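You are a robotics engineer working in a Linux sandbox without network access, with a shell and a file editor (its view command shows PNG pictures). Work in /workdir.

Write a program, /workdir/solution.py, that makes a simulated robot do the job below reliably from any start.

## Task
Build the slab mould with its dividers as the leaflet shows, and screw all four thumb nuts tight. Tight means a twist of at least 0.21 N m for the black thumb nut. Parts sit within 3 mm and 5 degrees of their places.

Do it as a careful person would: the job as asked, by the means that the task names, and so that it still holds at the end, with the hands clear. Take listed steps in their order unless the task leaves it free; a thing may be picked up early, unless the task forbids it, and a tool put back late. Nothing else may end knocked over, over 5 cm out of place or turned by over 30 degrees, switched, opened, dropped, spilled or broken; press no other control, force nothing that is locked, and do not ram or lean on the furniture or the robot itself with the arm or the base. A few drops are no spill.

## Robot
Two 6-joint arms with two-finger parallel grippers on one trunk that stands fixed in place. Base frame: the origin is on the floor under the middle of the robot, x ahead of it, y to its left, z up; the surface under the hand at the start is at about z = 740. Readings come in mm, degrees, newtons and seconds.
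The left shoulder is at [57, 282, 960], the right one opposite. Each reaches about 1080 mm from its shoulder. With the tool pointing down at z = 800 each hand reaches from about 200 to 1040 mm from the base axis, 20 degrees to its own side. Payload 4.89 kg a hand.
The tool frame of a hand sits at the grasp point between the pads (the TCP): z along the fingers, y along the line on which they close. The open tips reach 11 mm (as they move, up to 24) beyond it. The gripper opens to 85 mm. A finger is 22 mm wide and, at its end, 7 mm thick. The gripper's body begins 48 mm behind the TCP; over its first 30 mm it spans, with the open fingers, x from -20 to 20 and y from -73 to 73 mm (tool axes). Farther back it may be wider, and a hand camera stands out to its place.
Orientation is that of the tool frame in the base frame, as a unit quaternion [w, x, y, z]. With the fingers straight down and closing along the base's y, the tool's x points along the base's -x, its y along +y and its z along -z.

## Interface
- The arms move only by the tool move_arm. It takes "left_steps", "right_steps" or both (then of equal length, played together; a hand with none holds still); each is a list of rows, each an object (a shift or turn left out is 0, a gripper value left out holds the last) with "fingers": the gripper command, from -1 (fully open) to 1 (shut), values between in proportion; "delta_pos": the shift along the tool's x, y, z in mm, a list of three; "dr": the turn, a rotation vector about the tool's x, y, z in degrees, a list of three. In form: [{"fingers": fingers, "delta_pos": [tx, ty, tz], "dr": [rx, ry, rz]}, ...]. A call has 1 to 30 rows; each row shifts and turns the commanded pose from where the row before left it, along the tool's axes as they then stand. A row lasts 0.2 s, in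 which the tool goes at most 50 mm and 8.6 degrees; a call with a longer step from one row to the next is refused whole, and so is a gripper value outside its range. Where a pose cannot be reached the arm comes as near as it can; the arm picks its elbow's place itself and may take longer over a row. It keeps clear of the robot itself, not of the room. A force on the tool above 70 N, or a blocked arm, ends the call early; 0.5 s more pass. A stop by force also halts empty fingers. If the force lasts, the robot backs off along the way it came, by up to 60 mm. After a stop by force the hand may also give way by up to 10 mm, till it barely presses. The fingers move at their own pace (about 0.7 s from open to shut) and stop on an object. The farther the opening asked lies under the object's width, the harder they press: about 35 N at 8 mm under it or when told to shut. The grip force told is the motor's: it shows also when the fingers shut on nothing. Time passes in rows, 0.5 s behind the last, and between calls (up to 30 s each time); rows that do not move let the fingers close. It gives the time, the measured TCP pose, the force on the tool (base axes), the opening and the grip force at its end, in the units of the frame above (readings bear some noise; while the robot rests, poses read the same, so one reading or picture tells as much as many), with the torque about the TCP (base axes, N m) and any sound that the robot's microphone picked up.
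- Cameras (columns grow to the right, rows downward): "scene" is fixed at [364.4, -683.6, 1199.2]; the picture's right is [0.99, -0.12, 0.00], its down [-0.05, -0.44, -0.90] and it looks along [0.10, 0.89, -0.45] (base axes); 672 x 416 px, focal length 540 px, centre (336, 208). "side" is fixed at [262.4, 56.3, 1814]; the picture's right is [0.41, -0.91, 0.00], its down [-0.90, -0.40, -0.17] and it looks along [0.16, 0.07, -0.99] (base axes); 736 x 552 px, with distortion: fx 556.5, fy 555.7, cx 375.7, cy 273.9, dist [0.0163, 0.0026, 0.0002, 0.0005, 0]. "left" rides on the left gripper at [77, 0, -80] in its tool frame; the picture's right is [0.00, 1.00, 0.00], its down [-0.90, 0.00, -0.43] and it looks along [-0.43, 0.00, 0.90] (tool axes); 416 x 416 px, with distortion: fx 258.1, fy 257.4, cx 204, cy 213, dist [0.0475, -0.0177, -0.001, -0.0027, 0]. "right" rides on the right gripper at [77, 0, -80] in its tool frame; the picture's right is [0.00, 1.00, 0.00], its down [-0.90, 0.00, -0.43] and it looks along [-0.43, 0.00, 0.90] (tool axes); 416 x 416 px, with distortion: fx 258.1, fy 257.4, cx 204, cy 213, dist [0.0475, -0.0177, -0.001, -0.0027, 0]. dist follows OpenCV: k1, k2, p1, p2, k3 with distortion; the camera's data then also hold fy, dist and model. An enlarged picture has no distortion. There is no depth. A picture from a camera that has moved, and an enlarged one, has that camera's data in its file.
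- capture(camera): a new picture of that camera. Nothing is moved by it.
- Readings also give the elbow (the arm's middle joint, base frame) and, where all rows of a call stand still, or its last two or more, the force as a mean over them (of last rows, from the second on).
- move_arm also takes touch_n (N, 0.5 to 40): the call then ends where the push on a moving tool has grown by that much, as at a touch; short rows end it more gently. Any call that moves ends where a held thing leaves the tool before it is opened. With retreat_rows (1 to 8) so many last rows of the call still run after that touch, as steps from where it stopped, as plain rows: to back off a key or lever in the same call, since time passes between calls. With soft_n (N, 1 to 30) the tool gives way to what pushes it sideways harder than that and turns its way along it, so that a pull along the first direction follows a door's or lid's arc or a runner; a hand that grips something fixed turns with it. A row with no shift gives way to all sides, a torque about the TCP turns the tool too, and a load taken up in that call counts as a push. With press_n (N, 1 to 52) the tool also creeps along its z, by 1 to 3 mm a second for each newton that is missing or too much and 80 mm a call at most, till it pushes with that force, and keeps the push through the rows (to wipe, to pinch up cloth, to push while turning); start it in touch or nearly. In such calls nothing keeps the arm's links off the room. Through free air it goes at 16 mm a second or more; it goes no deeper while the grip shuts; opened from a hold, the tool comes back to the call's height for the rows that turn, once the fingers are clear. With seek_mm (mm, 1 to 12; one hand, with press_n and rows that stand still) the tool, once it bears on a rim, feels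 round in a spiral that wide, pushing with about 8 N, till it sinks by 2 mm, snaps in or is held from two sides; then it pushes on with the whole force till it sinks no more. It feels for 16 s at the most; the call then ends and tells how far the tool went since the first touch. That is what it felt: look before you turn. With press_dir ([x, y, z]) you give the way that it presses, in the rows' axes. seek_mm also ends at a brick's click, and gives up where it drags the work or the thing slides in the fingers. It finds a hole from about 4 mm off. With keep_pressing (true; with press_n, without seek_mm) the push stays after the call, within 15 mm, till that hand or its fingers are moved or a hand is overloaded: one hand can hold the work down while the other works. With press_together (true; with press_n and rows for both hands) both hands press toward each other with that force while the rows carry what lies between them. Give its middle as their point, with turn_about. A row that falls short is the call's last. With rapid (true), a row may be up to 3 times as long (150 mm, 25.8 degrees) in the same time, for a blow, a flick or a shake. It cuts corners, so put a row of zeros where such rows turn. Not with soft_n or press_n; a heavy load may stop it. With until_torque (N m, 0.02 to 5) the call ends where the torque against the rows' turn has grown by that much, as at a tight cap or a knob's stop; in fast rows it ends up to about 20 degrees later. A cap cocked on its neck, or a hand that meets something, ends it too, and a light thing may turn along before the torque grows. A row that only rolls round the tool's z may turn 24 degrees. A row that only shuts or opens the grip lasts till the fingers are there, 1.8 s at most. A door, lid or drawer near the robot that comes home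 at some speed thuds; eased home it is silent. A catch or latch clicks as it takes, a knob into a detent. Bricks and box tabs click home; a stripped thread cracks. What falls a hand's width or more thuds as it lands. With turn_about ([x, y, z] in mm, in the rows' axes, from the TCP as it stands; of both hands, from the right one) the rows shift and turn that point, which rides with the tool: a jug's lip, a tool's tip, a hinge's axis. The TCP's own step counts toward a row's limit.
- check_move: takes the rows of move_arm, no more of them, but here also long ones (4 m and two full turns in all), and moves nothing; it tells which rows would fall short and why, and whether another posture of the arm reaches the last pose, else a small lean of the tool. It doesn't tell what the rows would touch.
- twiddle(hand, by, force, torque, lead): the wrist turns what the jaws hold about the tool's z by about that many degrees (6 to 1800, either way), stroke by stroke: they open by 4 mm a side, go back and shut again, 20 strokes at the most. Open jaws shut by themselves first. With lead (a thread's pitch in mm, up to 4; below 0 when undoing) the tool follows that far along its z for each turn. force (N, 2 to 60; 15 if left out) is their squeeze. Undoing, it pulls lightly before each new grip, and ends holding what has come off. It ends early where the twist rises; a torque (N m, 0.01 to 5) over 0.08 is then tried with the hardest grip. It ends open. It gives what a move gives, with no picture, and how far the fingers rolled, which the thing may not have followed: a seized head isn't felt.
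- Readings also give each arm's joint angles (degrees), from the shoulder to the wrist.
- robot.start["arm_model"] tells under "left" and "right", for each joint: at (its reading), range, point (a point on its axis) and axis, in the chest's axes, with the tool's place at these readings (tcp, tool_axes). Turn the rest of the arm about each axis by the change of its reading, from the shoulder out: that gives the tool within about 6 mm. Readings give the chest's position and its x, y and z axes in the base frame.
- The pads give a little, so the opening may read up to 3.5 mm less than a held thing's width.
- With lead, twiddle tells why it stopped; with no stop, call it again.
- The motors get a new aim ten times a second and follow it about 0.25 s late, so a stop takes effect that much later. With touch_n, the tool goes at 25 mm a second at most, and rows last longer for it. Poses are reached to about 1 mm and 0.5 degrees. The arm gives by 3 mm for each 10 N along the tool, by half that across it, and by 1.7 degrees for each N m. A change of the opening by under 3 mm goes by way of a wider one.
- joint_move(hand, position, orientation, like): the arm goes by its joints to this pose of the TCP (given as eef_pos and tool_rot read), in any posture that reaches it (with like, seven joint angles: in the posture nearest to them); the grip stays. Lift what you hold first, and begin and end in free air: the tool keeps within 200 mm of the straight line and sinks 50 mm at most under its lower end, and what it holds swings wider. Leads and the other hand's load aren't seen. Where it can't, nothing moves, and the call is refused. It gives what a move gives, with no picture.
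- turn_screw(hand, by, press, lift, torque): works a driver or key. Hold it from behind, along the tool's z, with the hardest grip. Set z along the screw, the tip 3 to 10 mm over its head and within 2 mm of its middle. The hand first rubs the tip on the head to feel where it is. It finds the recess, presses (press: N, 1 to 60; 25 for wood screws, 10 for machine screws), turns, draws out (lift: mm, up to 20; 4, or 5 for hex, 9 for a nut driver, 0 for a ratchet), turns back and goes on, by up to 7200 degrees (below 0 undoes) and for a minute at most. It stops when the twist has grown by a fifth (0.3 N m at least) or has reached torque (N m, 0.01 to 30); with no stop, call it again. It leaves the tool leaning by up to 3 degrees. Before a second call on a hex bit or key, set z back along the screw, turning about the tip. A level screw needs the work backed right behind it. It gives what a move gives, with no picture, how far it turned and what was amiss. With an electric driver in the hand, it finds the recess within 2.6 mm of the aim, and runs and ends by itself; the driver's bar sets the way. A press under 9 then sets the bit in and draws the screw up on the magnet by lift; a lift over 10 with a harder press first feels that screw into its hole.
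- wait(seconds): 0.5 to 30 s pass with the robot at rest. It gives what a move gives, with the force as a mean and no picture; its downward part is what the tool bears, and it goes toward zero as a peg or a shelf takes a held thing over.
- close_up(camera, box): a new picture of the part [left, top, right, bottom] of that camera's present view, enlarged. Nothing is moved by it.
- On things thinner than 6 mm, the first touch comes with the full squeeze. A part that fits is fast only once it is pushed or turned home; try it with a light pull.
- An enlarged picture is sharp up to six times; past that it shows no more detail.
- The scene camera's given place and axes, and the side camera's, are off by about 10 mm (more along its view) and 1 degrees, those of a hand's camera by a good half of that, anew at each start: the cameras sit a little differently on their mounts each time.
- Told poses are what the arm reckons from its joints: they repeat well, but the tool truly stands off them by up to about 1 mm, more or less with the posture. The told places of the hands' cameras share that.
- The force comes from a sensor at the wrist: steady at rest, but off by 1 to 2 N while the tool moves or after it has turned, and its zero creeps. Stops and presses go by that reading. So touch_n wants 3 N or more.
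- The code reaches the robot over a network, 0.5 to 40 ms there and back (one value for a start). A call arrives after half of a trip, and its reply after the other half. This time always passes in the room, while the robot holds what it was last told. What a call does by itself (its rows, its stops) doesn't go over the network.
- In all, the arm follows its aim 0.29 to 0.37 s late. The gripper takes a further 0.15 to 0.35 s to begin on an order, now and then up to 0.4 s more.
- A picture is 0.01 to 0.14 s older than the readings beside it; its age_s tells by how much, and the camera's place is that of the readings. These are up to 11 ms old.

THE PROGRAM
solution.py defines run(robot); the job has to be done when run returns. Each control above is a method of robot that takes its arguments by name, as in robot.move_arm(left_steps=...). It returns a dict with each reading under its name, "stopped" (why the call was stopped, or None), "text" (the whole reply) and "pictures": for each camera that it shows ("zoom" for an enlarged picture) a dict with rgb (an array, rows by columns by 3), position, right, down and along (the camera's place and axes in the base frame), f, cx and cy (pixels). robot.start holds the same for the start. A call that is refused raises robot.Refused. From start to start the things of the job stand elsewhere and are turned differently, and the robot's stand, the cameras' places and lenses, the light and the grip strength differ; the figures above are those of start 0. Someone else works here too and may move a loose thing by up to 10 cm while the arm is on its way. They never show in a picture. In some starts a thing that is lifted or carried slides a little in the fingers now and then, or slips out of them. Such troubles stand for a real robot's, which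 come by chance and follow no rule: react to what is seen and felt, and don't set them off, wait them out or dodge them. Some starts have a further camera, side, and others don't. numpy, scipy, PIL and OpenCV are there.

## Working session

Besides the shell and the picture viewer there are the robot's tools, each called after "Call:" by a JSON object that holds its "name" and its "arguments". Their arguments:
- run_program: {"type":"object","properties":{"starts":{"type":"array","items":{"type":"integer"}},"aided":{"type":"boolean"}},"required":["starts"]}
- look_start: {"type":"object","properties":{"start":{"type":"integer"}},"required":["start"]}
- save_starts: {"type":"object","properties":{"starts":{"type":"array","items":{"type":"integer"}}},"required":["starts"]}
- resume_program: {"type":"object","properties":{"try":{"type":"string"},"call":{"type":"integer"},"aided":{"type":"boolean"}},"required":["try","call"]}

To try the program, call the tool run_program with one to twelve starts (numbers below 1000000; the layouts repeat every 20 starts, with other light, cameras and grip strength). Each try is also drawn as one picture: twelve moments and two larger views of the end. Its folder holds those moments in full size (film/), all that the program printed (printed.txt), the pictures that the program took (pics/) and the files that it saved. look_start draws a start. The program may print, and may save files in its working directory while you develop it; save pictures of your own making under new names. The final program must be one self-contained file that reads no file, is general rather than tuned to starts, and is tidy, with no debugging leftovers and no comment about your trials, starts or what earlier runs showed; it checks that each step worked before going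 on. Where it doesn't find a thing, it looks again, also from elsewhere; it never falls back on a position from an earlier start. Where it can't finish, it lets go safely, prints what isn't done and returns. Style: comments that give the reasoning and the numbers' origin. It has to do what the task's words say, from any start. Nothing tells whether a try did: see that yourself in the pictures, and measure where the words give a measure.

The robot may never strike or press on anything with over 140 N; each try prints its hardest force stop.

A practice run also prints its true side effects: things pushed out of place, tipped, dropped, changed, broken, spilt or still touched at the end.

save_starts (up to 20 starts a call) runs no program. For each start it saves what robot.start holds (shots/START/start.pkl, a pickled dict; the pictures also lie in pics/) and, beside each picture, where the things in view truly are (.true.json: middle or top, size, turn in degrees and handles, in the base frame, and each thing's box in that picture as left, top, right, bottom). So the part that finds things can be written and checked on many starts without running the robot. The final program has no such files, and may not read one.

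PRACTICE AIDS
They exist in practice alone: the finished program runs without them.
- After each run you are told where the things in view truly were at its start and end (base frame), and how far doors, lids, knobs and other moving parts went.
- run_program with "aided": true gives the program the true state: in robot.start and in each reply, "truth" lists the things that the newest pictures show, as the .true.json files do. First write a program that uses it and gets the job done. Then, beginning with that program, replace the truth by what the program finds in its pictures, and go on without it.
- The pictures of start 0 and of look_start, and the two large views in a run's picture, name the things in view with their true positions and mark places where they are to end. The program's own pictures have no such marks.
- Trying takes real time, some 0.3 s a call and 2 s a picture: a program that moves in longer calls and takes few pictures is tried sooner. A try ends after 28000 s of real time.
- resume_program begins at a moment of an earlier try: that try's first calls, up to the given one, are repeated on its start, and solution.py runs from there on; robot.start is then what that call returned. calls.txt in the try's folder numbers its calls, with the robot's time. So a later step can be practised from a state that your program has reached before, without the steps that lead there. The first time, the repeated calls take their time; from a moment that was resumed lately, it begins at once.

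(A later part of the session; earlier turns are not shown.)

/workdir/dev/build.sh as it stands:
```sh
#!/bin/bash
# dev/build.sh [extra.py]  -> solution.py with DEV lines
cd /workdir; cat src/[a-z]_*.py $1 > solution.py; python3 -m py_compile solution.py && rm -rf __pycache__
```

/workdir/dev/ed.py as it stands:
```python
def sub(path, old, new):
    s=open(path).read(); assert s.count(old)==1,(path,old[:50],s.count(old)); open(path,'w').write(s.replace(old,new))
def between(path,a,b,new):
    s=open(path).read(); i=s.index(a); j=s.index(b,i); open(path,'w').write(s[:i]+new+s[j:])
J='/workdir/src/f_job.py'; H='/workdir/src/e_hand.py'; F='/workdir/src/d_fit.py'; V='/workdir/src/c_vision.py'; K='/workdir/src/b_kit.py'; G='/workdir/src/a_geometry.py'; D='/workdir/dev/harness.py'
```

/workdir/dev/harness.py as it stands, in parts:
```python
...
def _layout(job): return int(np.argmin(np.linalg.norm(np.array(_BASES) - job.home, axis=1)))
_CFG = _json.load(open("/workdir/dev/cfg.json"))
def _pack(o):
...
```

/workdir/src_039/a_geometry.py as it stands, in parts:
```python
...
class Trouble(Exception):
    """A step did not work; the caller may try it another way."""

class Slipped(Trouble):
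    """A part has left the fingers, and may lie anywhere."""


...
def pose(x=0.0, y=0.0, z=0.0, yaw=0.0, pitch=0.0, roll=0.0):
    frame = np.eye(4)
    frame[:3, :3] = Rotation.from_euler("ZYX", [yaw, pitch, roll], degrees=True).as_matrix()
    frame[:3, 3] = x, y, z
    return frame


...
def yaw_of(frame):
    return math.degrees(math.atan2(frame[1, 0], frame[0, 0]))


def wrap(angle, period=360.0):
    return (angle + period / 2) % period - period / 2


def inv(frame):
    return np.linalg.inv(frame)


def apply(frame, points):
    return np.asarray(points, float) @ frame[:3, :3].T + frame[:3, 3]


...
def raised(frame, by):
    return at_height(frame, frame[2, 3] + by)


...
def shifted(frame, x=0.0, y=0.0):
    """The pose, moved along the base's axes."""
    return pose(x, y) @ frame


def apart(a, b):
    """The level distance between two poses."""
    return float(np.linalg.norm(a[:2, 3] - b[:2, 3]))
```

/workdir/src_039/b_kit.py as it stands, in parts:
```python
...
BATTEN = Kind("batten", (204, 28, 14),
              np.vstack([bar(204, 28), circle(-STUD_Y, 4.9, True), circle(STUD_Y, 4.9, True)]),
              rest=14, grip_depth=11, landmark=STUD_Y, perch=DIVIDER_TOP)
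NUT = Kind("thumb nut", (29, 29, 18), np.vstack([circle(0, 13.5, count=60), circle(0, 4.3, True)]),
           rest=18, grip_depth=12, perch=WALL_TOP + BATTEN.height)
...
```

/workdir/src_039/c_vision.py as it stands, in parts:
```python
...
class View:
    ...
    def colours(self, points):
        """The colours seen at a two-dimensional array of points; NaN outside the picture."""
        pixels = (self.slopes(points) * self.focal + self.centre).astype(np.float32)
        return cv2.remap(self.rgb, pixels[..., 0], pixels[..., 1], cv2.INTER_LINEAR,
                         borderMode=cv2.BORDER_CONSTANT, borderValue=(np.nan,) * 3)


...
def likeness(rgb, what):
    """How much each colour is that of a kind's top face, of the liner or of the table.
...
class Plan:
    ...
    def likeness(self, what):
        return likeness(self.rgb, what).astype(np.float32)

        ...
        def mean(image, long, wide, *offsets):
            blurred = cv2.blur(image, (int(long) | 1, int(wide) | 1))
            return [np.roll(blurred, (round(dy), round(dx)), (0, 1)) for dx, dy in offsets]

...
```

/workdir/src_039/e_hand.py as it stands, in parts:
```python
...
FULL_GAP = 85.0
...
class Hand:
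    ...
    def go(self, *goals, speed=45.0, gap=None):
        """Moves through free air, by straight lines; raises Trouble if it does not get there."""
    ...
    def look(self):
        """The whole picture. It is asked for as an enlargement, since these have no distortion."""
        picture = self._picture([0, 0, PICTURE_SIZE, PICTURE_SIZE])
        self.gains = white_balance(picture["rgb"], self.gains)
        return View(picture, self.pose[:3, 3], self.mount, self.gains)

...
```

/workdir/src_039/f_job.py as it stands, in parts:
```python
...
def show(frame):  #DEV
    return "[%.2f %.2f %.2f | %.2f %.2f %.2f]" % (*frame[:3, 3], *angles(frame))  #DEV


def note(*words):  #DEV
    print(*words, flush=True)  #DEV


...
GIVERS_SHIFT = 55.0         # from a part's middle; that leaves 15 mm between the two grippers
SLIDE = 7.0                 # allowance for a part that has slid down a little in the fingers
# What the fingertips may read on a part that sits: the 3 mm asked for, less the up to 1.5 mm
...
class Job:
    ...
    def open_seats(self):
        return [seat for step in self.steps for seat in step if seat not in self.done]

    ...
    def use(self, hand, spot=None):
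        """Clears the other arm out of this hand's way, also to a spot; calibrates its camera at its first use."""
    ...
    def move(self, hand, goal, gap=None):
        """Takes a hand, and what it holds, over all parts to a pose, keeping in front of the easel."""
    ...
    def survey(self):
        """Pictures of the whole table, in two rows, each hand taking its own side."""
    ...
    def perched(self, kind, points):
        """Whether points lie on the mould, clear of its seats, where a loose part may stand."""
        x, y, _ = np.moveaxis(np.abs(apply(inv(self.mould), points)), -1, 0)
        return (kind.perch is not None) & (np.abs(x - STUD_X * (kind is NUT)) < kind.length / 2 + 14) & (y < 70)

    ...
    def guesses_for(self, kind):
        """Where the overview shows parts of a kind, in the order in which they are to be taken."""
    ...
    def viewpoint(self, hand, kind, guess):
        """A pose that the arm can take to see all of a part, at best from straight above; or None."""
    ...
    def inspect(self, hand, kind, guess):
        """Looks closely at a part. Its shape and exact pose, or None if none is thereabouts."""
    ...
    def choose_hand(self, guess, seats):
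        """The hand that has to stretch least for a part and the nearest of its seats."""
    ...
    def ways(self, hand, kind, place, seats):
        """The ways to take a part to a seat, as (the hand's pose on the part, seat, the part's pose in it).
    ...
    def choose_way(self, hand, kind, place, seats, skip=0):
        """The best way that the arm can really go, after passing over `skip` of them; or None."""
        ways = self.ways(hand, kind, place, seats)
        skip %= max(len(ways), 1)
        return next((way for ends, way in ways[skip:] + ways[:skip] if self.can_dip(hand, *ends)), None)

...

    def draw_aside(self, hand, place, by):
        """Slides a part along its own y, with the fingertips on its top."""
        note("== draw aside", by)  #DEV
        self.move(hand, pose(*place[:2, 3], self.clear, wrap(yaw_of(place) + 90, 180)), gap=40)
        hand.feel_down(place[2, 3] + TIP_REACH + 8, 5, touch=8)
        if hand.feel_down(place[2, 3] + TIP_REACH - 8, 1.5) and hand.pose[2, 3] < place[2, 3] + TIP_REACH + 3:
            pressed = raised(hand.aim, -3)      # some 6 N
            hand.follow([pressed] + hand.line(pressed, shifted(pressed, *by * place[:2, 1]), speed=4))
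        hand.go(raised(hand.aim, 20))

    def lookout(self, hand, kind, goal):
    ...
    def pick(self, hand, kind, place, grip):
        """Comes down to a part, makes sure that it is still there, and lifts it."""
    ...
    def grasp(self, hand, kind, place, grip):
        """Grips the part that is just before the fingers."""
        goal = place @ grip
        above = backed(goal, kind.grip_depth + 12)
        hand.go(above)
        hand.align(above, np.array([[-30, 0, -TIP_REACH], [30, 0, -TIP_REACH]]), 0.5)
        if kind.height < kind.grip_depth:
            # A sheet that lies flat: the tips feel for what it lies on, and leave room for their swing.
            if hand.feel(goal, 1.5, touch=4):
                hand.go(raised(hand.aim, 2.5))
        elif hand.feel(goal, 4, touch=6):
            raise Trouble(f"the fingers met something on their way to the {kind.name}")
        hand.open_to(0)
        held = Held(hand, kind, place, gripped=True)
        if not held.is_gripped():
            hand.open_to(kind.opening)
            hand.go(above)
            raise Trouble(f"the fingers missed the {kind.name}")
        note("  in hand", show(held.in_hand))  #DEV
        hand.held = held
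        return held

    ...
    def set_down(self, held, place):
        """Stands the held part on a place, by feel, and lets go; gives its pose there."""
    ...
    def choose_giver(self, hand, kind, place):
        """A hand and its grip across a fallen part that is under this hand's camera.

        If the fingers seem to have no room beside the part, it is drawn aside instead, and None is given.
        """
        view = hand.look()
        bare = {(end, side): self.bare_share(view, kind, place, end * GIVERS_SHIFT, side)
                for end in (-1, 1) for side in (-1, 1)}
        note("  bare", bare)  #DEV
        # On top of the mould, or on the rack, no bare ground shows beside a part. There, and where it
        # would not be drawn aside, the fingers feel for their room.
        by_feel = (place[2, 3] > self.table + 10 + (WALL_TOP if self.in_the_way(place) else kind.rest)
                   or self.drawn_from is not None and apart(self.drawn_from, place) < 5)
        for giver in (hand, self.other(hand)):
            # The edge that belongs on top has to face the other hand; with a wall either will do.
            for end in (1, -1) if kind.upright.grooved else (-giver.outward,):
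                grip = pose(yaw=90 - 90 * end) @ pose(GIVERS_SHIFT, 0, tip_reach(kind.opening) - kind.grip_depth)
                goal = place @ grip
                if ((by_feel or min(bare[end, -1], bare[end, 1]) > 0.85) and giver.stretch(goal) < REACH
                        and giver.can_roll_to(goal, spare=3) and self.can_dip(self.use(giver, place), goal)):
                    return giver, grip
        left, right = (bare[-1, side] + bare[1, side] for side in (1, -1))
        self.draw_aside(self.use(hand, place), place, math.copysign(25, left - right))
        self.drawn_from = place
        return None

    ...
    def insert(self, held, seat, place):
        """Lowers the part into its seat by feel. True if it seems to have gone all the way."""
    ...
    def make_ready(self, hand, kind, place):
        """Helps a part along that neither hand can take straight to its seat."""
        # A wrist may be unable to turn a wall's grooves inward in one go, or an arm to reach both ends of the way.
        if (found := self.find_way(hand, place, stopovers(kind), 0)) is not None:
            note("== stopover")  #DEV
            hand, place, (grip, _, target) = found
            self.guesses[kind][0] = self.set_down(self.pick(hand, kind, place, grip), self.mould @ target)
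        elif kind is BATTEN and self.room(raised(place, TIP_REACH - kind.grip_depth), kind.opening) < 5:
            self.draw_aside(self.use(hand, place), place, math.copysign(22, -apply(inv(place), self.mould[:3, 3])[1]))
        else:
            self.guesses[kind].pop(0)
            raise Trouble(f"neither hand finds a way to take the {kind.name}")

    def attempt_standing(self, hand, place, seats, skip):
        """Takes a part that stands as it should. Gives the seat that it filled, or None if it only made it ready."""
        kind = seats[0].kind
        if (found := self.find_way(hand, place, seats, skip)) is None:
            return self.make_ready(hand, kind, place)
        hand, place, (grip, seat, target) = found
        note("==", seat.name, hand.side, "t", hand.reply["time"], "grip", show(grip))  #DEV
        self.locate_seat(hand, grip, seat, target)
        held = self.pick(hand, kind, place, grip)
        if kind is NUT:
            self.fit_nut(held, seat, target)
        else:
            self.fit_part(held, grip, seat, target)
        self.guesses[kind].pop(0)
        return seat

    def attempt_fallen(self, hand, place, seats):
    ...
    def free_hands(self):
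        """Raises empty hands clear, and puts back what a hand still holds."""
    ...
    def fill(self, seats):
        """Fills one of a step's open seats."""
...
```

View /workdir/view/t134.png

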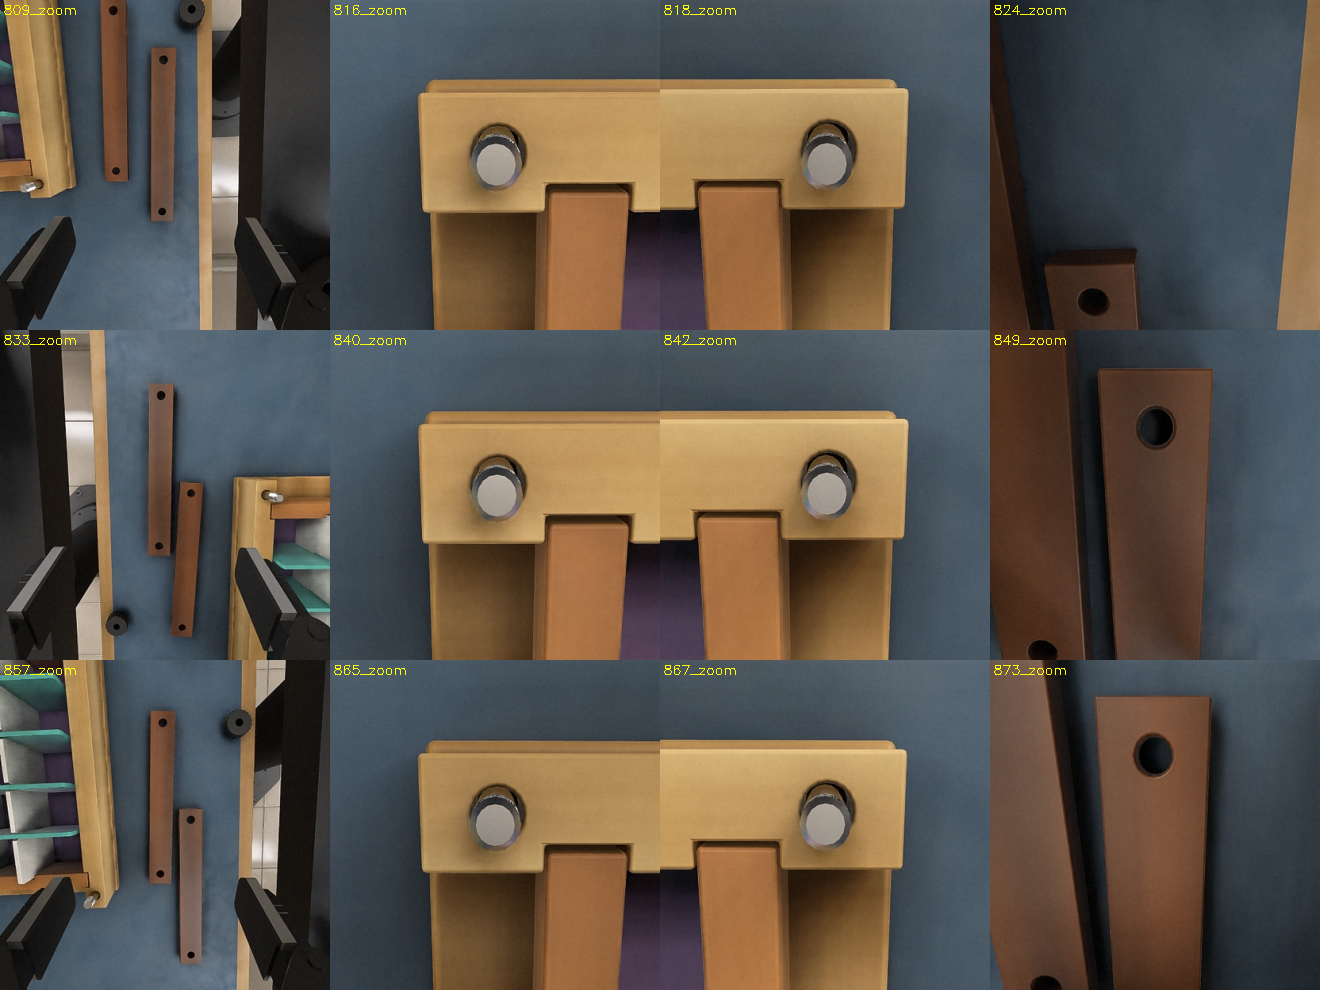

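```bash
cd /workdir; cat runs/*/printed.txt runs/*/log.txt 2>/dev/null | grep -h -o -E "the [a-z ]+ is no longer where|met something on their way to the [a-z ]+" | sort | uniq -c; grep -n "class Slipped" -B6 -A8 src/*.py
python3 - <<'PY'
import sys; sys.path.insert(0,'/workdir/dev')
from ed import *
import glob
f=[p for p in glob.glob('/workdir/src/*.py') if 'class Slipped' in open(p).read()][0]
sub(f,'class Slipped(Trouble):','class Crowded(Trouble):\n    """The fingers found no room beside a part."""\n\n\nclass Slipped(Trouble):')
sub(J,'''            raise Trouble(f"the fingers met something on their way to the {kind.name}")''',
      '''            raise Crowded(f"the fingers met something on their way to the {kind.name}")''')
sub(J,'''    def draw_aside(self, hand, place, by):
        """Slides a part along its own y, with the fingertips on its top."""
        self.move(hand, pose(*place[:2, 3], self.clear, wrap(yaw_of(place) + 90, 180)), gap=40)
''','''    def draw_aside(self, hand, kind, place, by):
        """Slides a part by (x, y) in its own frame, with the fingertips on its top."""
        self.move(hand, pose(*place[:2, 3], self.clear, wrap(yaw_of(place) + 90, 180)), gap=min(40, kind.length / 4))
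''')
sub(J,'''shifted(pressed, *by * place[:2, 1]), speed=4))
        hand.go(raised(hand.aim, 20))
''','''shifted(pressed, *place[:2, :2] @ by), speed=4))
        hand.go(raised(hand.aim, 20))

    def make_room(self, hand, kind, place):
        """Slides a part away from its neighbours, to where the most bare table shows round it."""
        self.free_hands()
        if (goal := self.viewpoint(hand, kind, place)) is None:
            return
        self.move(hand, goal, gap=FULL_GAP)
        view, half = hand.look(), np.array([kind.length, kind.width]) / 2
        # A finger needs 11 mm beside the part, and 3 mm more where it thickens.
        ground = np.stack(np.meshgrid(*[np.arange(-size - 14, size + 15, 2) for size in half]), axis=-1)

        def bare(by):
            spots = (ground + by)[np.any(np.abs(ground + by) > half + 3, axis=-1)]
            rgb = view.colours(apply(place, np.c_[spots, np.full(len(spots), -kind.rest)]))
            return np.mean(likeness(rgb, "table") > 0.5)

        shifts = [DRAW * np.array([math.cos(turn), math.sin(turn)]) for turn in np.radians(range(0, 360, 45))]
        note("  room", [round(float(bare(by)), 2) for by in shifts], show(place))  #DEV
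        self.draw_aside(hand, kind, place, max(shifts, key=bare))
''')
sub(J,'self.draw_aside(self.use(hand, place), place, math.copysign(25, left - right))',
      'self.draw_aside(self.use(hand, place), kind, place, (0, math.copysign(DRAW, left - right)))')
sub(J,'''            self.draw_aside(self.use(hand, place), place, math.copysign(22, -apply(inv(place), self.mould[:3, 3])[1]))
''','''            away = math.copysign(DRAW, -apply(inv(place), self.mould[:3, 3])[1])
            self.draw_aside(self.use(hand, place), kind, place, (0, away))
''')
sub(J,'''        held = self.pick(hand, kind, place, grip)
        if kind is NUT:
''','''        try:
            held = self.pick(hand, kind, place, grip)
        except Crowded:
            if kind in (BATTEN, NUT) and not self.perched(kind, place[:3, 3]):      # taller parts would tip over
                self.make_room(hand, kind, place)
            raise
        if kind is NUT:
''')
sub(J,'''SLIDE = 7.0 ''','''DRAW = 25.0                 # how far a part is slid to make room: twice what a finger needs
SLIDE = 7.0 ''')
PY
grep -n "def colours" -A14 src/c_vision.py; grep -n "def likeness" -A14 src/c_vision.py; grep -n "def shifted" -A6 src/a_geometry.py
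```

```text
      7 met something on their way to the batten
     18 the batten is no longer where
      2 the long divider is no longer where
     33 the thumb nut is no longer where
src/a_geometry.py-22-
src/a_geometry.py-23-
src/a_geometry.py-24-class Trouble(Exception):
src/a_geometry.py-25-    """A step did not work; the caller may try it another way."""
src/a_geometry.py-26-
src/a_geometry.py-27-
src/a_geometry.py:28:class Slipped(Trouble):
src/a_geometry.py-29-    """A part has left the fingers, and may lie anywhere."""
src/a_geometry.py-30-
src/a_geometry.py-31-
src/a_geometry.py-32-class GiveUp(Exception):
src/a_geometry.py-33-    """There is no further way to try."""
src/a_geometry.py-34-
src/a_geometry.py-35-
src/a_geometry.py-36-# ---------------------------------------------------------------------------- geometry
28:    def colours(self, points):
29-        """The colours seen at a two-dimensional array of points; NaN outside the picture."""
30-        pixels = (self.slopes(points) * self.focal + self.centre).astype(np.float32)
31-        return cv2.remap(self.rgb, pixels[..., 0], pixels[..., 1], cv2.INTER_LINEAR,
32-                         borderMode=cv2.BORDER_CONSTANT, borderValue=(np.nan,) * 3)
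33-
34-
35-def white_balance(rgb, otherwise):
36-    """Factors that undo a picture's exposure and colour cast, going by the table's blue."""
37-    pixels = rgb.reshape(-1, 3).astype(float)
38-    red, green, blue = pixels.T
39-    table = (blue > 1.15 * red) & (blue > 1.05 * green) & (green > 1.05 * red) & (green > 35)
40-    return TABLE_COLOUR / np.median(pixels[table], axis=0) if table.mean() > 0.1 else otherwise
41-
42-
47:def likeness(rgb, what):
48-    """How much each colour is that of a kind's top face, of the liner or of the table.
49-
50-    Hue picks the material. Brightness then sets a top face apart from the sides under it,
51-    which get about two thirds of its light.
52-    """
53-    red, green, blue = np.moveaxis(np.nan_to_num(rgb) + 1.0, -1, 0)
54-    wood = ramp(red / blue, 1.2, 1.4)
55-    what = what.upright if isinstance(what, Kind) else what
56-    if what == "table":
57-        return ramp(blue / red, 1.15, 1.3) * ramp(blue / green, 1.0, 1.08) * ramp(green / red, 1.0, 1.1)
58-    if what in ("liner", "shaded liner"):
59-        lit = ramp(green, 50, 80) if what == "liner" else ramp(green, 18, 30)
60-        return ramp(red / green, 1.02, 1.1) * ramp(blue / green, 1.08, 1.18) * lit
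61-    if what is LONG_WALL:
--
93:    def likeness(self, what):
94-        return likeness(self.rgb, what).astype(np.float32)
95-
96-    def _disc(self, width):
97-        return cv2.getStructuringElement(cv2.MORPH_ELLIPSE, (int(width / self.cell) | 1,) * 2)
98-
99-    def _patches(self, what, solid):
100-        """A mask of the patches of a colour that are at least `solid` wide."""
101-        return cv2.morphologyEx((self.likeness(what) > 0.6).astype(np.uint8), cv2.MORPH_OPEN, self._disc(solid))
102-
103-    def _hull(self, patches, margin):
104-        mask = np.zeros_like(patches)
105-        if patches.any():
106-            cv2.fillConvexPoly(mask, cv2.convexHull(cv2.findNonZero(patches)), 1)
107-        return cv2.dilate(mask, self._disc(2 * margin)) > 0
93:def shifted(frame, x=0.0, y=0.0):
94-    """The pose, moved along the base's axes."""
95-    return pose(x, y) @ frame
96-
97-
98-def apart(a, b):
99-    """The level distance between two poses."""
Traceback (most recent call last):
  File "<stdin>", line 8, in <module>
  File "/workdir/dev/ed.py", line 2, in sub
    s=open(path).read(); assert s.count(old)==1,(path,old[:50],s.count(old)); open(path,'w').write(s.replace(old,new))
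                                ^^^^^^^^^^^^^^^
AssertionError: ('/workdir/src/f_job.py', '    def draw_aside(self, hand, place, by):\n       ', 0)
```

```bash
cd /workdir; grep -n "def draw_aside" -A10 src/f_job.py; grep -n "draw_aside" src/f_job.py; grep -n "Crowded" src/*.py; grep -l "long divider is no longer" runs/*/printed.txt runs/*/log.txt
```

```text
515:    def draw_aside(self, hand, place, by):
516-        """Slides a part along its own y, with the fingertips on its top."""
517-        note("== draw aside", by)  #DEV
518-        self.move(hand, pose(*place[:2, 3], self.clear, wrap(yaw_of(place) + 90, 180)), gap=40)
519-        hand.feel_down(place[2, 3] + TIP_REACH + 8, 5, touch=8)
520-        if hand.feel_down(place[2, 3] + TIP_REACH - 8, 1.5) and hand.pose[2, 3] < place[2, 3] + TIP_REACH + 3:
521-            pressed = raised(hand.aim, -3)      # some 6 N
522-            hand.follow([pressed] + hand.line(pressed, shifted(pressed, *by * place[:2, 1]), speed=4))
523-        hand.go(raised(hand.aim, 20))
524-
525-    def lookout(self, hand, kind, goal):
515:    def draw_aside(self, hand, place, by):
627:        self.draw_aside(self.use(hand, place), place, math.copysign(25, left - right))
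896:            self.draw_aside(self.use(hand, place), place, math.copysign(22, -apply(inv(place), self.mould[:3, 3])[1]))
src/a_geometry.py:28:class Crowded(Trouble):
src/f_job.py:555:            raise Crowded(f"the fingers met something on their way to the {kind.name}")
runs/022_start9/log.txt
```

```bash
cd /workdir; python3 - <<'PY'
import sys; sys.path.insert(0,'/workdir/dev')
from ed import *
sub(J,'''    def draw_aside(self, hand, place, by):
        """Slides a part along its own y, with the fingertips on its top."""
''','''    def draw_aside(self, hand, kind, place, by):
        """Slides a part by (x, y) in its own frame, with the fingertips on its top."""
''')
sub(J,'''wrap(yaw_of(place) + 90, 180)), gap=40)''','''wrap(yaw_of(place) + 90, 180)), gap=min(40, kind.length / 4))''')
sub(J,'''shifted(pressed, *by * place[:2, 1]), speed=4))
        hand.go(raised(hand.aim, 20))
''','''shifted(pressed, *place[:2, :2] @ by), speed=4))
        hand.go(raised(hand.aim, 20))

    def make_room(self, hand, kind, place):
        """Slides a part away from its neighbours, to where the most bare table shows round it."""
        self.free_hands()
        if (goal := self.viewpoint(hand, kind, place)) is None:
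            return
        self.move(hand, goal, gap=FULL_GAP)
        view, half = hand.look(), np.array([kind.length, kind.width]) / 2
        # A finger needs 11 mm beside the part, and 3 mm more where it thickens.
        ground = np.stack(np.meshgrid(*[np.arange(-size - 14, size + 15, 2) for size in half]), axis=-1)

        def bare(by):
            rgb = view.colours(apply(place, np.dstack([ground + by, np.full(ground.shape[:2], -kind.rest)])))
            uncovered = np.any(np.abs(ground + by) > half + 3, axis=-1)
            return np.mean(likeness(rgb, "table")[uncovered] > 0.5)

        shifts = [DRAW * np.array([math.cos(turn), math.sin(turn)]) for turn in np.radians(range(0, 360, 45))]
        note("  room", [round(float(bare(by)), 2) for by in shifts], show(place))  #DEV
        self.draw_aside(hand, kind, place, max(shifts, key=bare))
''')
sub(J,'self.draw_aside(self.use(hand, place), place, math.copysign(25, left - right))',
      'self.draw_aside(self.use(hand, place), kind, place, (0, math.copysign(DRAW, left - right)))')
sub(J,'''            self.draw_aside(self.use(hand, place), place, math.copysign(22, -apply(inv(place), self.mould[:3, 3])[1]))
''','''            away = math.copysign(DRAW, -apply(inv(place), self.mould[:3, 3])[1])
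            self.draw_aside(self.use(hand, place), kind, place, (0, away))
''')
sub(J,'''        held = self.pick(hand, kind, place, grip)
        if kind is NUT:
''','''        try:
            held = self.pick(hand, kind, place, grip)
        except Crowded:
            if kind in (BATTEN, NUT) and not self.perched(kind, place[:3, 3]):      # taller parts would tip over
                self.make_room(hand, kind, place)
            raise
        if kind is NUT:
''')
sub(J,'''SLIDE = 7.0 ''','''DRAW = 25.0                 # how far a part is slid to make room: twice what a finger needs
SLIDE = 7.0 ''')
open('/workdir/dev/x_crowd.py','w').write('''# practice only: slide a batten / nut up to its neighbour, then let the program take it
class Got(Exception): pass
Job.locate_seat=lambda *a: None
def got(self,held,*a):
    note("@@ PICKED",held.kind.name,show(held.origin),"t",held.hand.reply["time"])
    self.set_down(held,held.origin); raise Got
Job.fit_nut=got; Job.fit_part=got
job.use(job.left if False else job.right); job.survey()
kind=BATTEN if _layout(job)%2==0 else NUT
seats=[s for s in job.open_seats() if s.kind is kind]
g=job.guesses_for(kind)
if kind is NUT:
    i,j=min(((i,j) for i in range(4) for j in range(4) if i!=j),key=lambda ij: apart(g[ij[0]],g[ij[1]])+0.3*abs(g[ij[0]][0,3]-g[ij[1]][0,3])*-1)
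else: i,j=0,1
hand=job.use(job.choose_hand(g[i],seats),g[i])
b=job.inspect(hand,kind,g[j])[1]; a=job.inspect(hand,kind,g[i])[1]
note("@@ pair",show(a),show(b))
if kind is NUT:
    side=1 if a[1,3]>b[1,3] else -1
    w=job.choose_way(hand,kind,a,seats[:1]) or job.choose_way(hand,kind,a,seats)
    d=(a@w[0])[:2,1]; d=d*np.sign(d@(a[:2,3]-b[:2,3]))
    to=b[:2,3]+32*d
    by=(inv(a)@np.r_[to,a[2,3],1])[:2]
else:
    l=apply(inv(a),b[:3,3]); sk=abs(wrap(yaw_of(a)-yaw_of(b),180))
    by=np.array([l[0]-np.clip(l[0],-60,60),l[1]-np.sign(l[1])*(28+2+0.8*sk)])
job.draw_aside(hand,kind,a,by)
job.free_hands()
job.guesses[kind]=[a@pose(*by),b]
try: job.fill(seats[:1] if kind is NUT and job.ways(hand,kind,a,seats[:1]) else seats)
except Got: note("@@ OK")
job.free_hands(); hand=job.active; job.move(hand,job.viewpoint(hand,kind,b),gap=FULL_GAP); hand.look()
''')
open('/workdir/dev/cfg.json','w').write('{"exec":"/workdir/dev/x_crowd.py","cap":600,"save":false}')
PY
dev/build.sh dev/harness.py
```

```text
(no output)
```

Call:
{"name": "run_program", "arguments": {"starts": [114,106,108,109,107,115], "aided": true}}

```text
start 114: the program ran to its end; ended at 374 s after 271 calls; force stops 0; side effects: none; picture: runs/040_start114/film.png
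truly, at the start (base frame, mm): mould base middle [476.0, 135.0, 782.0], turned 91.0 degrees; long mould wall middle [432.0, 565.0, 762.0], turned -12.0 degrees; short mould wall middle [350.0, 379.0, 762.0], turned -90.0 degrees; long divider middle [461.0, -248.0, 783.0], turned -11.0 degrees; dark batten middle [314.0, 174.0, 747.0], turned -3.0 degrees; long mould wall middle [397.0, 466.0, 762.0], turned 5.0 degrees; short mould wall middle [469.0, 332.0, 762.0], turned -84.0 degrees; long divider middle [455.0, -283.0, 783.0], turned -11.0 degrees; dark batten middle [261.0, 227.0, 747.0], turned -2.0 degrees; short divider middle [488.0, -106.0, 783.0], turned -11.0 degrees; short divider middle [481.0, -142.0, 783.0], turned -11.0 degrees; short divider middle [475.0, -177.0, 783.0], turned -11.0 degrees; short divider middle [468.0, -213.0, 783.0], turned -11.0 degrees; black thumb nut middle [276.0, -4.0, 749.0], turned -154.0 degrees; black thumb nut middle [306.0, -167.0, 749.0], turned 83.0 degrees; black thumb nut middle [225.0, 89.0, 749.0], turned -19.0 degrees
truly, at the end (base frame, mm): mould base middle [476.0, 135.0, 782.0], turned 91.0 degrees; long mould wall middle [432.0, 565.0, 762.0], turned -12.0 degrees; short mould wall middle [350.0, 379.0, 762.0], turned -90.0 degrees; long divider middle [461.0, -248.0, 783.0], turned -11.0 degrees; dark batten middle [315.0, 174.0, 747.0], turned -3.0 degrees; long mould wall middle [397.0, 466.0, 762.0], turned 5.0 degrees; short mould wall middle [469.0, 332.0, 762.0], turned -84.0 degrees; long divider middle [455.0, -283.0, 783.0], turned -11.0 degrees; dark batten middle [264.0, 244.0, 747.0], turned -1.0 degrees; short divider middle [488.0, -106.0, 783.0], turned -11.0 degrees; short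 divider middle [481.0, -142.0, 783.0], turned -11.0 degrees; short divider middle [475.0, -177.0, 783.0], turned -11.0 degrees; short divider middle [468.0, -213.0, 783.0], turned -11.0 degrees; black thumb nut middle [276.0, -4.0, 749.0], turned -154.0 degrees; black thumb nut middle [306.0, -167.0, 749.0], turned 83.0 degrees; black thumb nut middle [225.0, 89.0, 749.0], turned -19.0 degrees
Trying again: the fingers met something on their way to the batten
Trying again: the batten has slipped out of the fingers
Trying again: the right arm cannot reach [269. 244. 885.]

start 106: the program ran to its end; ended at 289 s after 224 calls; force stops 0; side effects: none; picture: runs/040_start106/film.png
truly, at the start (base frame, mm): mould base middle [535.0, 30.0, 782.0], turned -97.0 degrees; long mould wall middle [431.0, 459.0, 762.0], turned 17.0 degrees; short mould wall middle [550.0, 311.0, 762.0], turned -79.0 degrees; long divider middle [536.0, -331.0, 783.0], turned -9.0 degrees; dark batten middle [358.0, 213.0, 747.0], turned -9.0 degrees; long mould wall middle [599.0, 370.0, 762.0], turned -1.0 degrees; short mould wall middle [562.0, 226.0, 762.0], turned -88.0 degrees; long divider middle [531.0, -367.0, 783.0], turned -9.0 degrees; dark batten middle [286.0, 86.0, 747.0], turned -3.0 degrees; short divider middle [558.0, -189.0, 783.0], turned -9.0 degrees; short divider middle [553.0, -224.0, 783.0], turned -9.0 degrees; short divider middle [547.0, -260.0, 783.0], turned -9.0 degrees; short divider middle [542.0, -296.0, 783.0], turned -9.0 degrees; black thumb nut middle [357.0, -84.0, 749.0], turned -84.0 degrees; black thumb nut middle [408.0, -263.0, 749.0], turned 122.0 degrees; black thumb nut middle [428.0, 247.0, 749.0], turned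 -41.0 degrees
truly, at the end (base frame, mm): mould base middle [535.0, 30.0, 782.0], turned -97.0 degrees; long mould wall middle [431.0, 459.0, 762.0], turned 17.0 degrees; short mould wall middle [550.0, 311.0, 762.0], turned -79.0 degrees; long divider middle [536.0, -331.0, 783.0], turned -9.0 degrees; dark batten middle [345.0, 120.0, 747.0], turned -9.0 degrees; long mould wall middle [599.0, 370.0, 762.0], turned -1.0 degrees; short mould wall middle [562.0, 226.0, 762.0], turned -88.0 degrees; long divider middle [531.0, -367.0, 783.0], turned -9.0 degrees; dark batten middle [286.0, 86.0, 747.0], turned -3.0 degrees; short divider middle [558.0, -189.0, 783.0], turned -9.0 degrees; short divider middle [553.0, -224.0, 783.0], turned -9.0 degrees; short divider middle [547.0, -260.0, 783.0], turned -9.0 degrees; short divider middle [542.0, -296.0, 783.0], turned -9.0 degrees; black thumb nut middle [357.0, -84.0, 749.0], turned -84.0 degrees; black thumb nut middle [408.0, -263.0, 749.0], turned 122.0 degrees; black thumb nut middle [428.0, 247.0, 749.0], turned -41.0 degrees
Trying again: the fingers met something on their way to the batten

start 108: the program ran to its end; ended at 394 s after 276 calls; force stops 0; side effects: none; picture: runs/040_start108/film.png
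truly, at the start (base frame, mm): mould base middle [511.0, 66.0, 782.0], turned -90.0 degrees; long mould wall middle [506.0, 533.0, 762.0], turned -171.0 degrees; short mould wall middle [485.0, 357.0, 762.0], turned 83.0 degrees; long divider middle [491.0, -285.0, 783.0], turned -3.0 degrees; dark batten middle [369.0, 189.0, 747.0], turned -3.0 degrees; long mould wall middle [493.0, 443.0, 762.0], turned 9.0 degrees; short mould wall middle [492.0, 283.0, 762.0], turned -105.0 degrees; long divider middle [489.0, -321.0, 783.0], turned -3.0 degrees; dark batten middle [300.0, 170.0, 747.0], turned -10.0 degrees; short divider middle [500.0, -141.0, 783.0], turned -3.0 degrees; short divider middle [498.0, -177.0, 783.0], turned -3.0 degrees; short divider middle [496.0, -213.0, 783.0], turned -3.0 degrees; short divider middle [494.0, -249.0, 783.0], turned -3.0 degrees; black thumb nut middle [311.0, -35.0, 749.0], turned -147.0 degrees; black thumb nut middle [273.0, -136.0, 749.0], turned 26.0 degrees; black thumb nut middle [343.0, -118.0, 749.0], turned -26.0 degrees
truly, at the end (base frame, mm): mould base middle [511.0, 66.0, 782.0], turned -90.0 degrees; long mould wall middle [506.0, 533.0, 762.0], turned -171.0 degrees; short mould wall middle [485.0, 357.0, 762.0], turned 83.0 degrees; long divider middle [491.0, -285.0, 783.0], turned -3.0 degrees; dark batten middle [363.0, 171.0, 747.0], turned -3.0 degrees; long mould wall middle [493.0, 443.0, 762.0], turned 9.0 degrees; short mould wall middle [492.0, 283.0, 762.0], turned -105.0 degrees; long divider middle [489.0, -321.0, 783.0], turned -3.0 degrees; dark batten middle [310.0, 187.0, 747.0], turned -8.0 degrees; short divider middle [500.0, -141.0, 783.0], turned -3.0 degrees; short divider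 middle [498.0, -177.0, 783.0], turned -3.0 degrees; short divider middle [496.0, -213.0, 783.0], turned -3.0 degrees; short divider middle [494.0, -249.0, 783.0], turned -3.0 degrees; black thumb nut middle [311.0, -35.0, 749.0], turned -147.0 degrees; black thumb nut middle [273.0, -136.0, 749.0], turned 26.0 degrees; black thumb nut middle [343.0, -118.0, 749.0], turned -26.0 degrees
Trying again: the fingers met something on their way to the batten
Trying again: the fingers met something on their way to the batten

start 109: the program ran to its end; ended at 269 s after 222 calls; force stops 0; side effects: none; picture: runs/040_start109/film.png
truly, at the start (base frame, mm): mould base middle [560.0, -21.0, 782.0], turned -89.0 degrees; long mould wall middle [519.0, 428.0, 762.0], turned 179.0 degrees; short mould wall middle [603.0, 369.0, 762.0], turned 100.0 degrees; long divider middle [548.0, -404.0, 783.0], turned 0.0 degrees; dark batten middle [376.0, 39.0, 747.0], turned 0.0 degrees; long mould wall middle [562.0, 273.0, 762.0], turned -161.0 degrees; short mould wall middle [497.0, 174.0, 762.0], turned -94.0 degrees; long divider middle [548.0, -440.0, 783.0], turned 0.0 degrees; dark batten middle [303.0, 55.0, 747.0], turned 8.0 degrees; short divider middle [548.0, -260.0, 783.0], turned 0.0 degrees; short divider middle [548.0, -296.0, 783.0], turned 0.0 degrees; short divider middle [548.0, -332.0, 783.0], turned 0.0 degrees; short divider middle [548.0, -368.0, 783.0], turned 0.0 degrees; black thumb nut middle [372.0, -123.0, 749.0], turned -70.0 degrees; black thumb nut middle [427.0, -234.0, 749.0], turned 27.0 degrees; black thumb nut middle [314.0, -164.0, 749.0], turned 164.0 degrees
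truly, at the end (base frame, mm): mould base middle [560.0, -21.0, 782.0], turned -89.0 degrees; long mould wall middle [519.0, 428.0, 762.0], turned 179.0 degrees; short mould wall middle [603.0, 369.0, 762.0], turned 100.0 degrees; long divider middle [548.0, -404.0, 783.0], turned 0.0 degrees; dark batten middle [376.0, 39.0, 747.0], turned 0.0 degrees; long mould wall middle [562.0, 273.0, 762.0], turned -161.0 degrees; short mould wall middle [497.0, 174.0, 762.0], turned -94.0 degrees; long divider middle [548.0, -440.0, 783.0], turned 0.0 degrees; dark batten middle [303.0, 55.0, 747.0], turned 8.0 degrees; short divider middle [548.0, -260.0, 783.0], turned 0.0 degrees; short divider middle [548.0, -296.0, 783.0], turned 0.0 degrees; short divider middle [548.0, -332.0, 783.0], turned 0.0 degrees; short divider middle [548.0, -368.0, 783.0], turned 0.0 degrees; black thumb nut middle [331.0, -113.0, 749.0], turned -70.0 degrees; black thumb nut middle [427.0, -234.0, 749.0], turned 27.0 degrees; black thumb nut middle [314.0, -164.0, 749.0], turned 164.0 degrees
Trying again: the fingers met something on their way to the thumb nut

start 107: the program ran to its end; ended at 264 s after 219 calls; force stops 0; side effects: none; picture: runs/040_start107/film.png
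truly, at the start (base frame, mm): mould base middle [470.0, 131.0, 782.0], turned -83.0 degrees; long mould wall middle [407.0, 518.0, 762.0], turned 175.0 degrees; short mould wall middle [493.0, 383.0, 762.0], turned -88.0 degrees; long divider middle [517.0, -220.0, 783.0], turned -6.0 degrees; dark batten middle [313.0, 316.0, 747.0], turned -4.0 degrees; long mould wall middle [413.0, 459.0, 762.0], turned 0.0 degrees; short mould wall middle [452.0, 316.0, 762.0], turned -92.0 degrees; long divider middle [513.0, -256.0, 783.0], turned -6.0 degrees; dark batten middle [241.0, 227.0, 747.0], turned -5.0 degrees; short divider middle [531.0, -77.0, 783.0], turned -6.0 degrees; short divider middle [528.0, -112.0, 783.0], turned -6.0 degrees; short divider middle [524.0, -148.0, 783.0], turned -6.0 degrees; short divider middle [520.0, -184.0, 783.0], turned -6.0 degrees; black thumb nut middle [322.0, -124.0, 749.0], turned 151.0 degrees; black thumb nut middle [325.0, -201.0, 749.0], turned -126.0 degrees; black thumb nut middle [311.0, 72.0, 749.0], turned 76.0 degrees
truly, at the end (base frame, mm): mould base middle [470.0, 131.0, 782.0], turned -83.0 degrees; long mould wall middle [407.0, 518.0, 762.0], turned 175.0 degrees; short mould wall middle [493.0, 383.0, 762.0], turned -88.0 degrees; long divider middle [517.0, -220.0, 783.0], turned -6.0 degrees; dark batten middle [313.0, 316.0, 747.0], turned -4.0 degrees; long mould wall middle [413.0, 459.0, 762.0], turned 0.0 degrees; short mould wall middle [452.0, 316.0, 762.0], turned -92.0 degrees; long divider middle [513.0, -256.0, 783.0], turned -6.0 degrees; dark batten middle [241.0, 227.0, 747.0], turned -5.0 degrees; short divider middle [531.0, -77.0, 783.0], turned -6.0 degrees; short divider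 middle [528.0, -112.0, 783.0], turned -6.0 degrees; short divider middle [524.0, -148.0, 783.0], turned -6.0 degrees; short divider middle [520.0, -184.0, 783.0], turned -6.0 degrees; black thumb nut middle [322.0, -124.0, 749.0], turned 151.0 degrees; black thumb nut middle [325.0, -201.0, 749.0], turned -126.0 degrees; black thumb nut middle [311.0, 72.0, 749.0], turned 76.0 degrees
Trying again: the fingers met something on their way to the thumb nut

start 115: the program ran to its end; ended at 270 s after 218 calls; force stops 0; side effects: none; picture: runs/040_start115/film.png
truly, at the start (base frame, mm): mould base middle [466.0, 32.0, 782.0], turned -95.0 degrees; long mould wall middle [400.0, 370.0, 762.0], turned 175.0 degrees; short mould wall middle [463.0, 285.0, 762.0], turned -82.0 degrees; long divider middle [406.0, -355.0, 783.0], turned -7.0 degrees; dark batten middle [318.0, 109.0, 747.0], turned 0.0 degrees; long mould wall middle [477.0, 452.0, 762.0], turned 178.0 degrees; short mould wall middle [460.0, 222.0, 762.0], turned -84.0 degrees; long divider middle [402.0, -391.0, 783.0], turned -7.0 degrees; dark batten middle [254.0, 123.0, 747.0], turned -7.0 degrees; short divider middle [424.0, -212.0, 783.0], turned -7.0 degrees; short divider middle [419.0, -248.0, 783.0], turned -7.0 degrees; short divider middle [415.0, -284.0, 783.0], turned -7.0 degrees; short divider middle [411.0, -319.0, 783.0], turned -7.0 degrees; black thumb nut middle [232.0, -144.0, 749.0], turned 95.0 degrees; black thumb nut middle [565.0, -213.0, 749.0], turned 75.0 degrees; black thumb nut middle [258.0, -212.0, 749.0], turned -120.0 degrees
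truly, at the end (base frame, mm): mould base middle [466.0, 32.0, 782.0], turned -95.0 degrees; long mould wall middle [400.0, 370.0, 762.0], turned 175.0 degrees; short mould wall middle [463.0, 285.0, 762.0], turned -82.0 degrees; long divider middle [406.0, -355.0, 783.0], turned -7.0 degrees; dark batten middle [318.0, 109.0, 747.0], turned 0.0 degrees; long mould wall middle [477.0, 452.0, 762.0], turned 178.0 degrees; short mould wall middle [460.0, 222.0, 762.0], turned -84.0 degrees; long divider middle [402.0, -391.0, 783.0], turned -7.0 degrees; dark batten middle [254.0, 123.0, 747.0], turned -7.0 degrees; short divider middle [424.0, -212.0, 783.0], turned -7.0 degrees; short divider middle [419.0, -248.0, 783.0], turned -7.0 degrees; short divider middle [415.0, -284.0, 783.0], turned -7.0 degrees; short divider middle [411.0, -319.0, 783.0], turned -7.0 degrees; black thumb nut middle [232.0, -144.0, 749.0], turned 95.0 degrees; black thumb nut middle [565.0, -213.0, 749.0], turned 75.0 degrees; black thumb nut middle [258.0, -212.0, 749.0], turned -120.0 degrees
Trying again: the fingers met something on their way to the thumb nut
```

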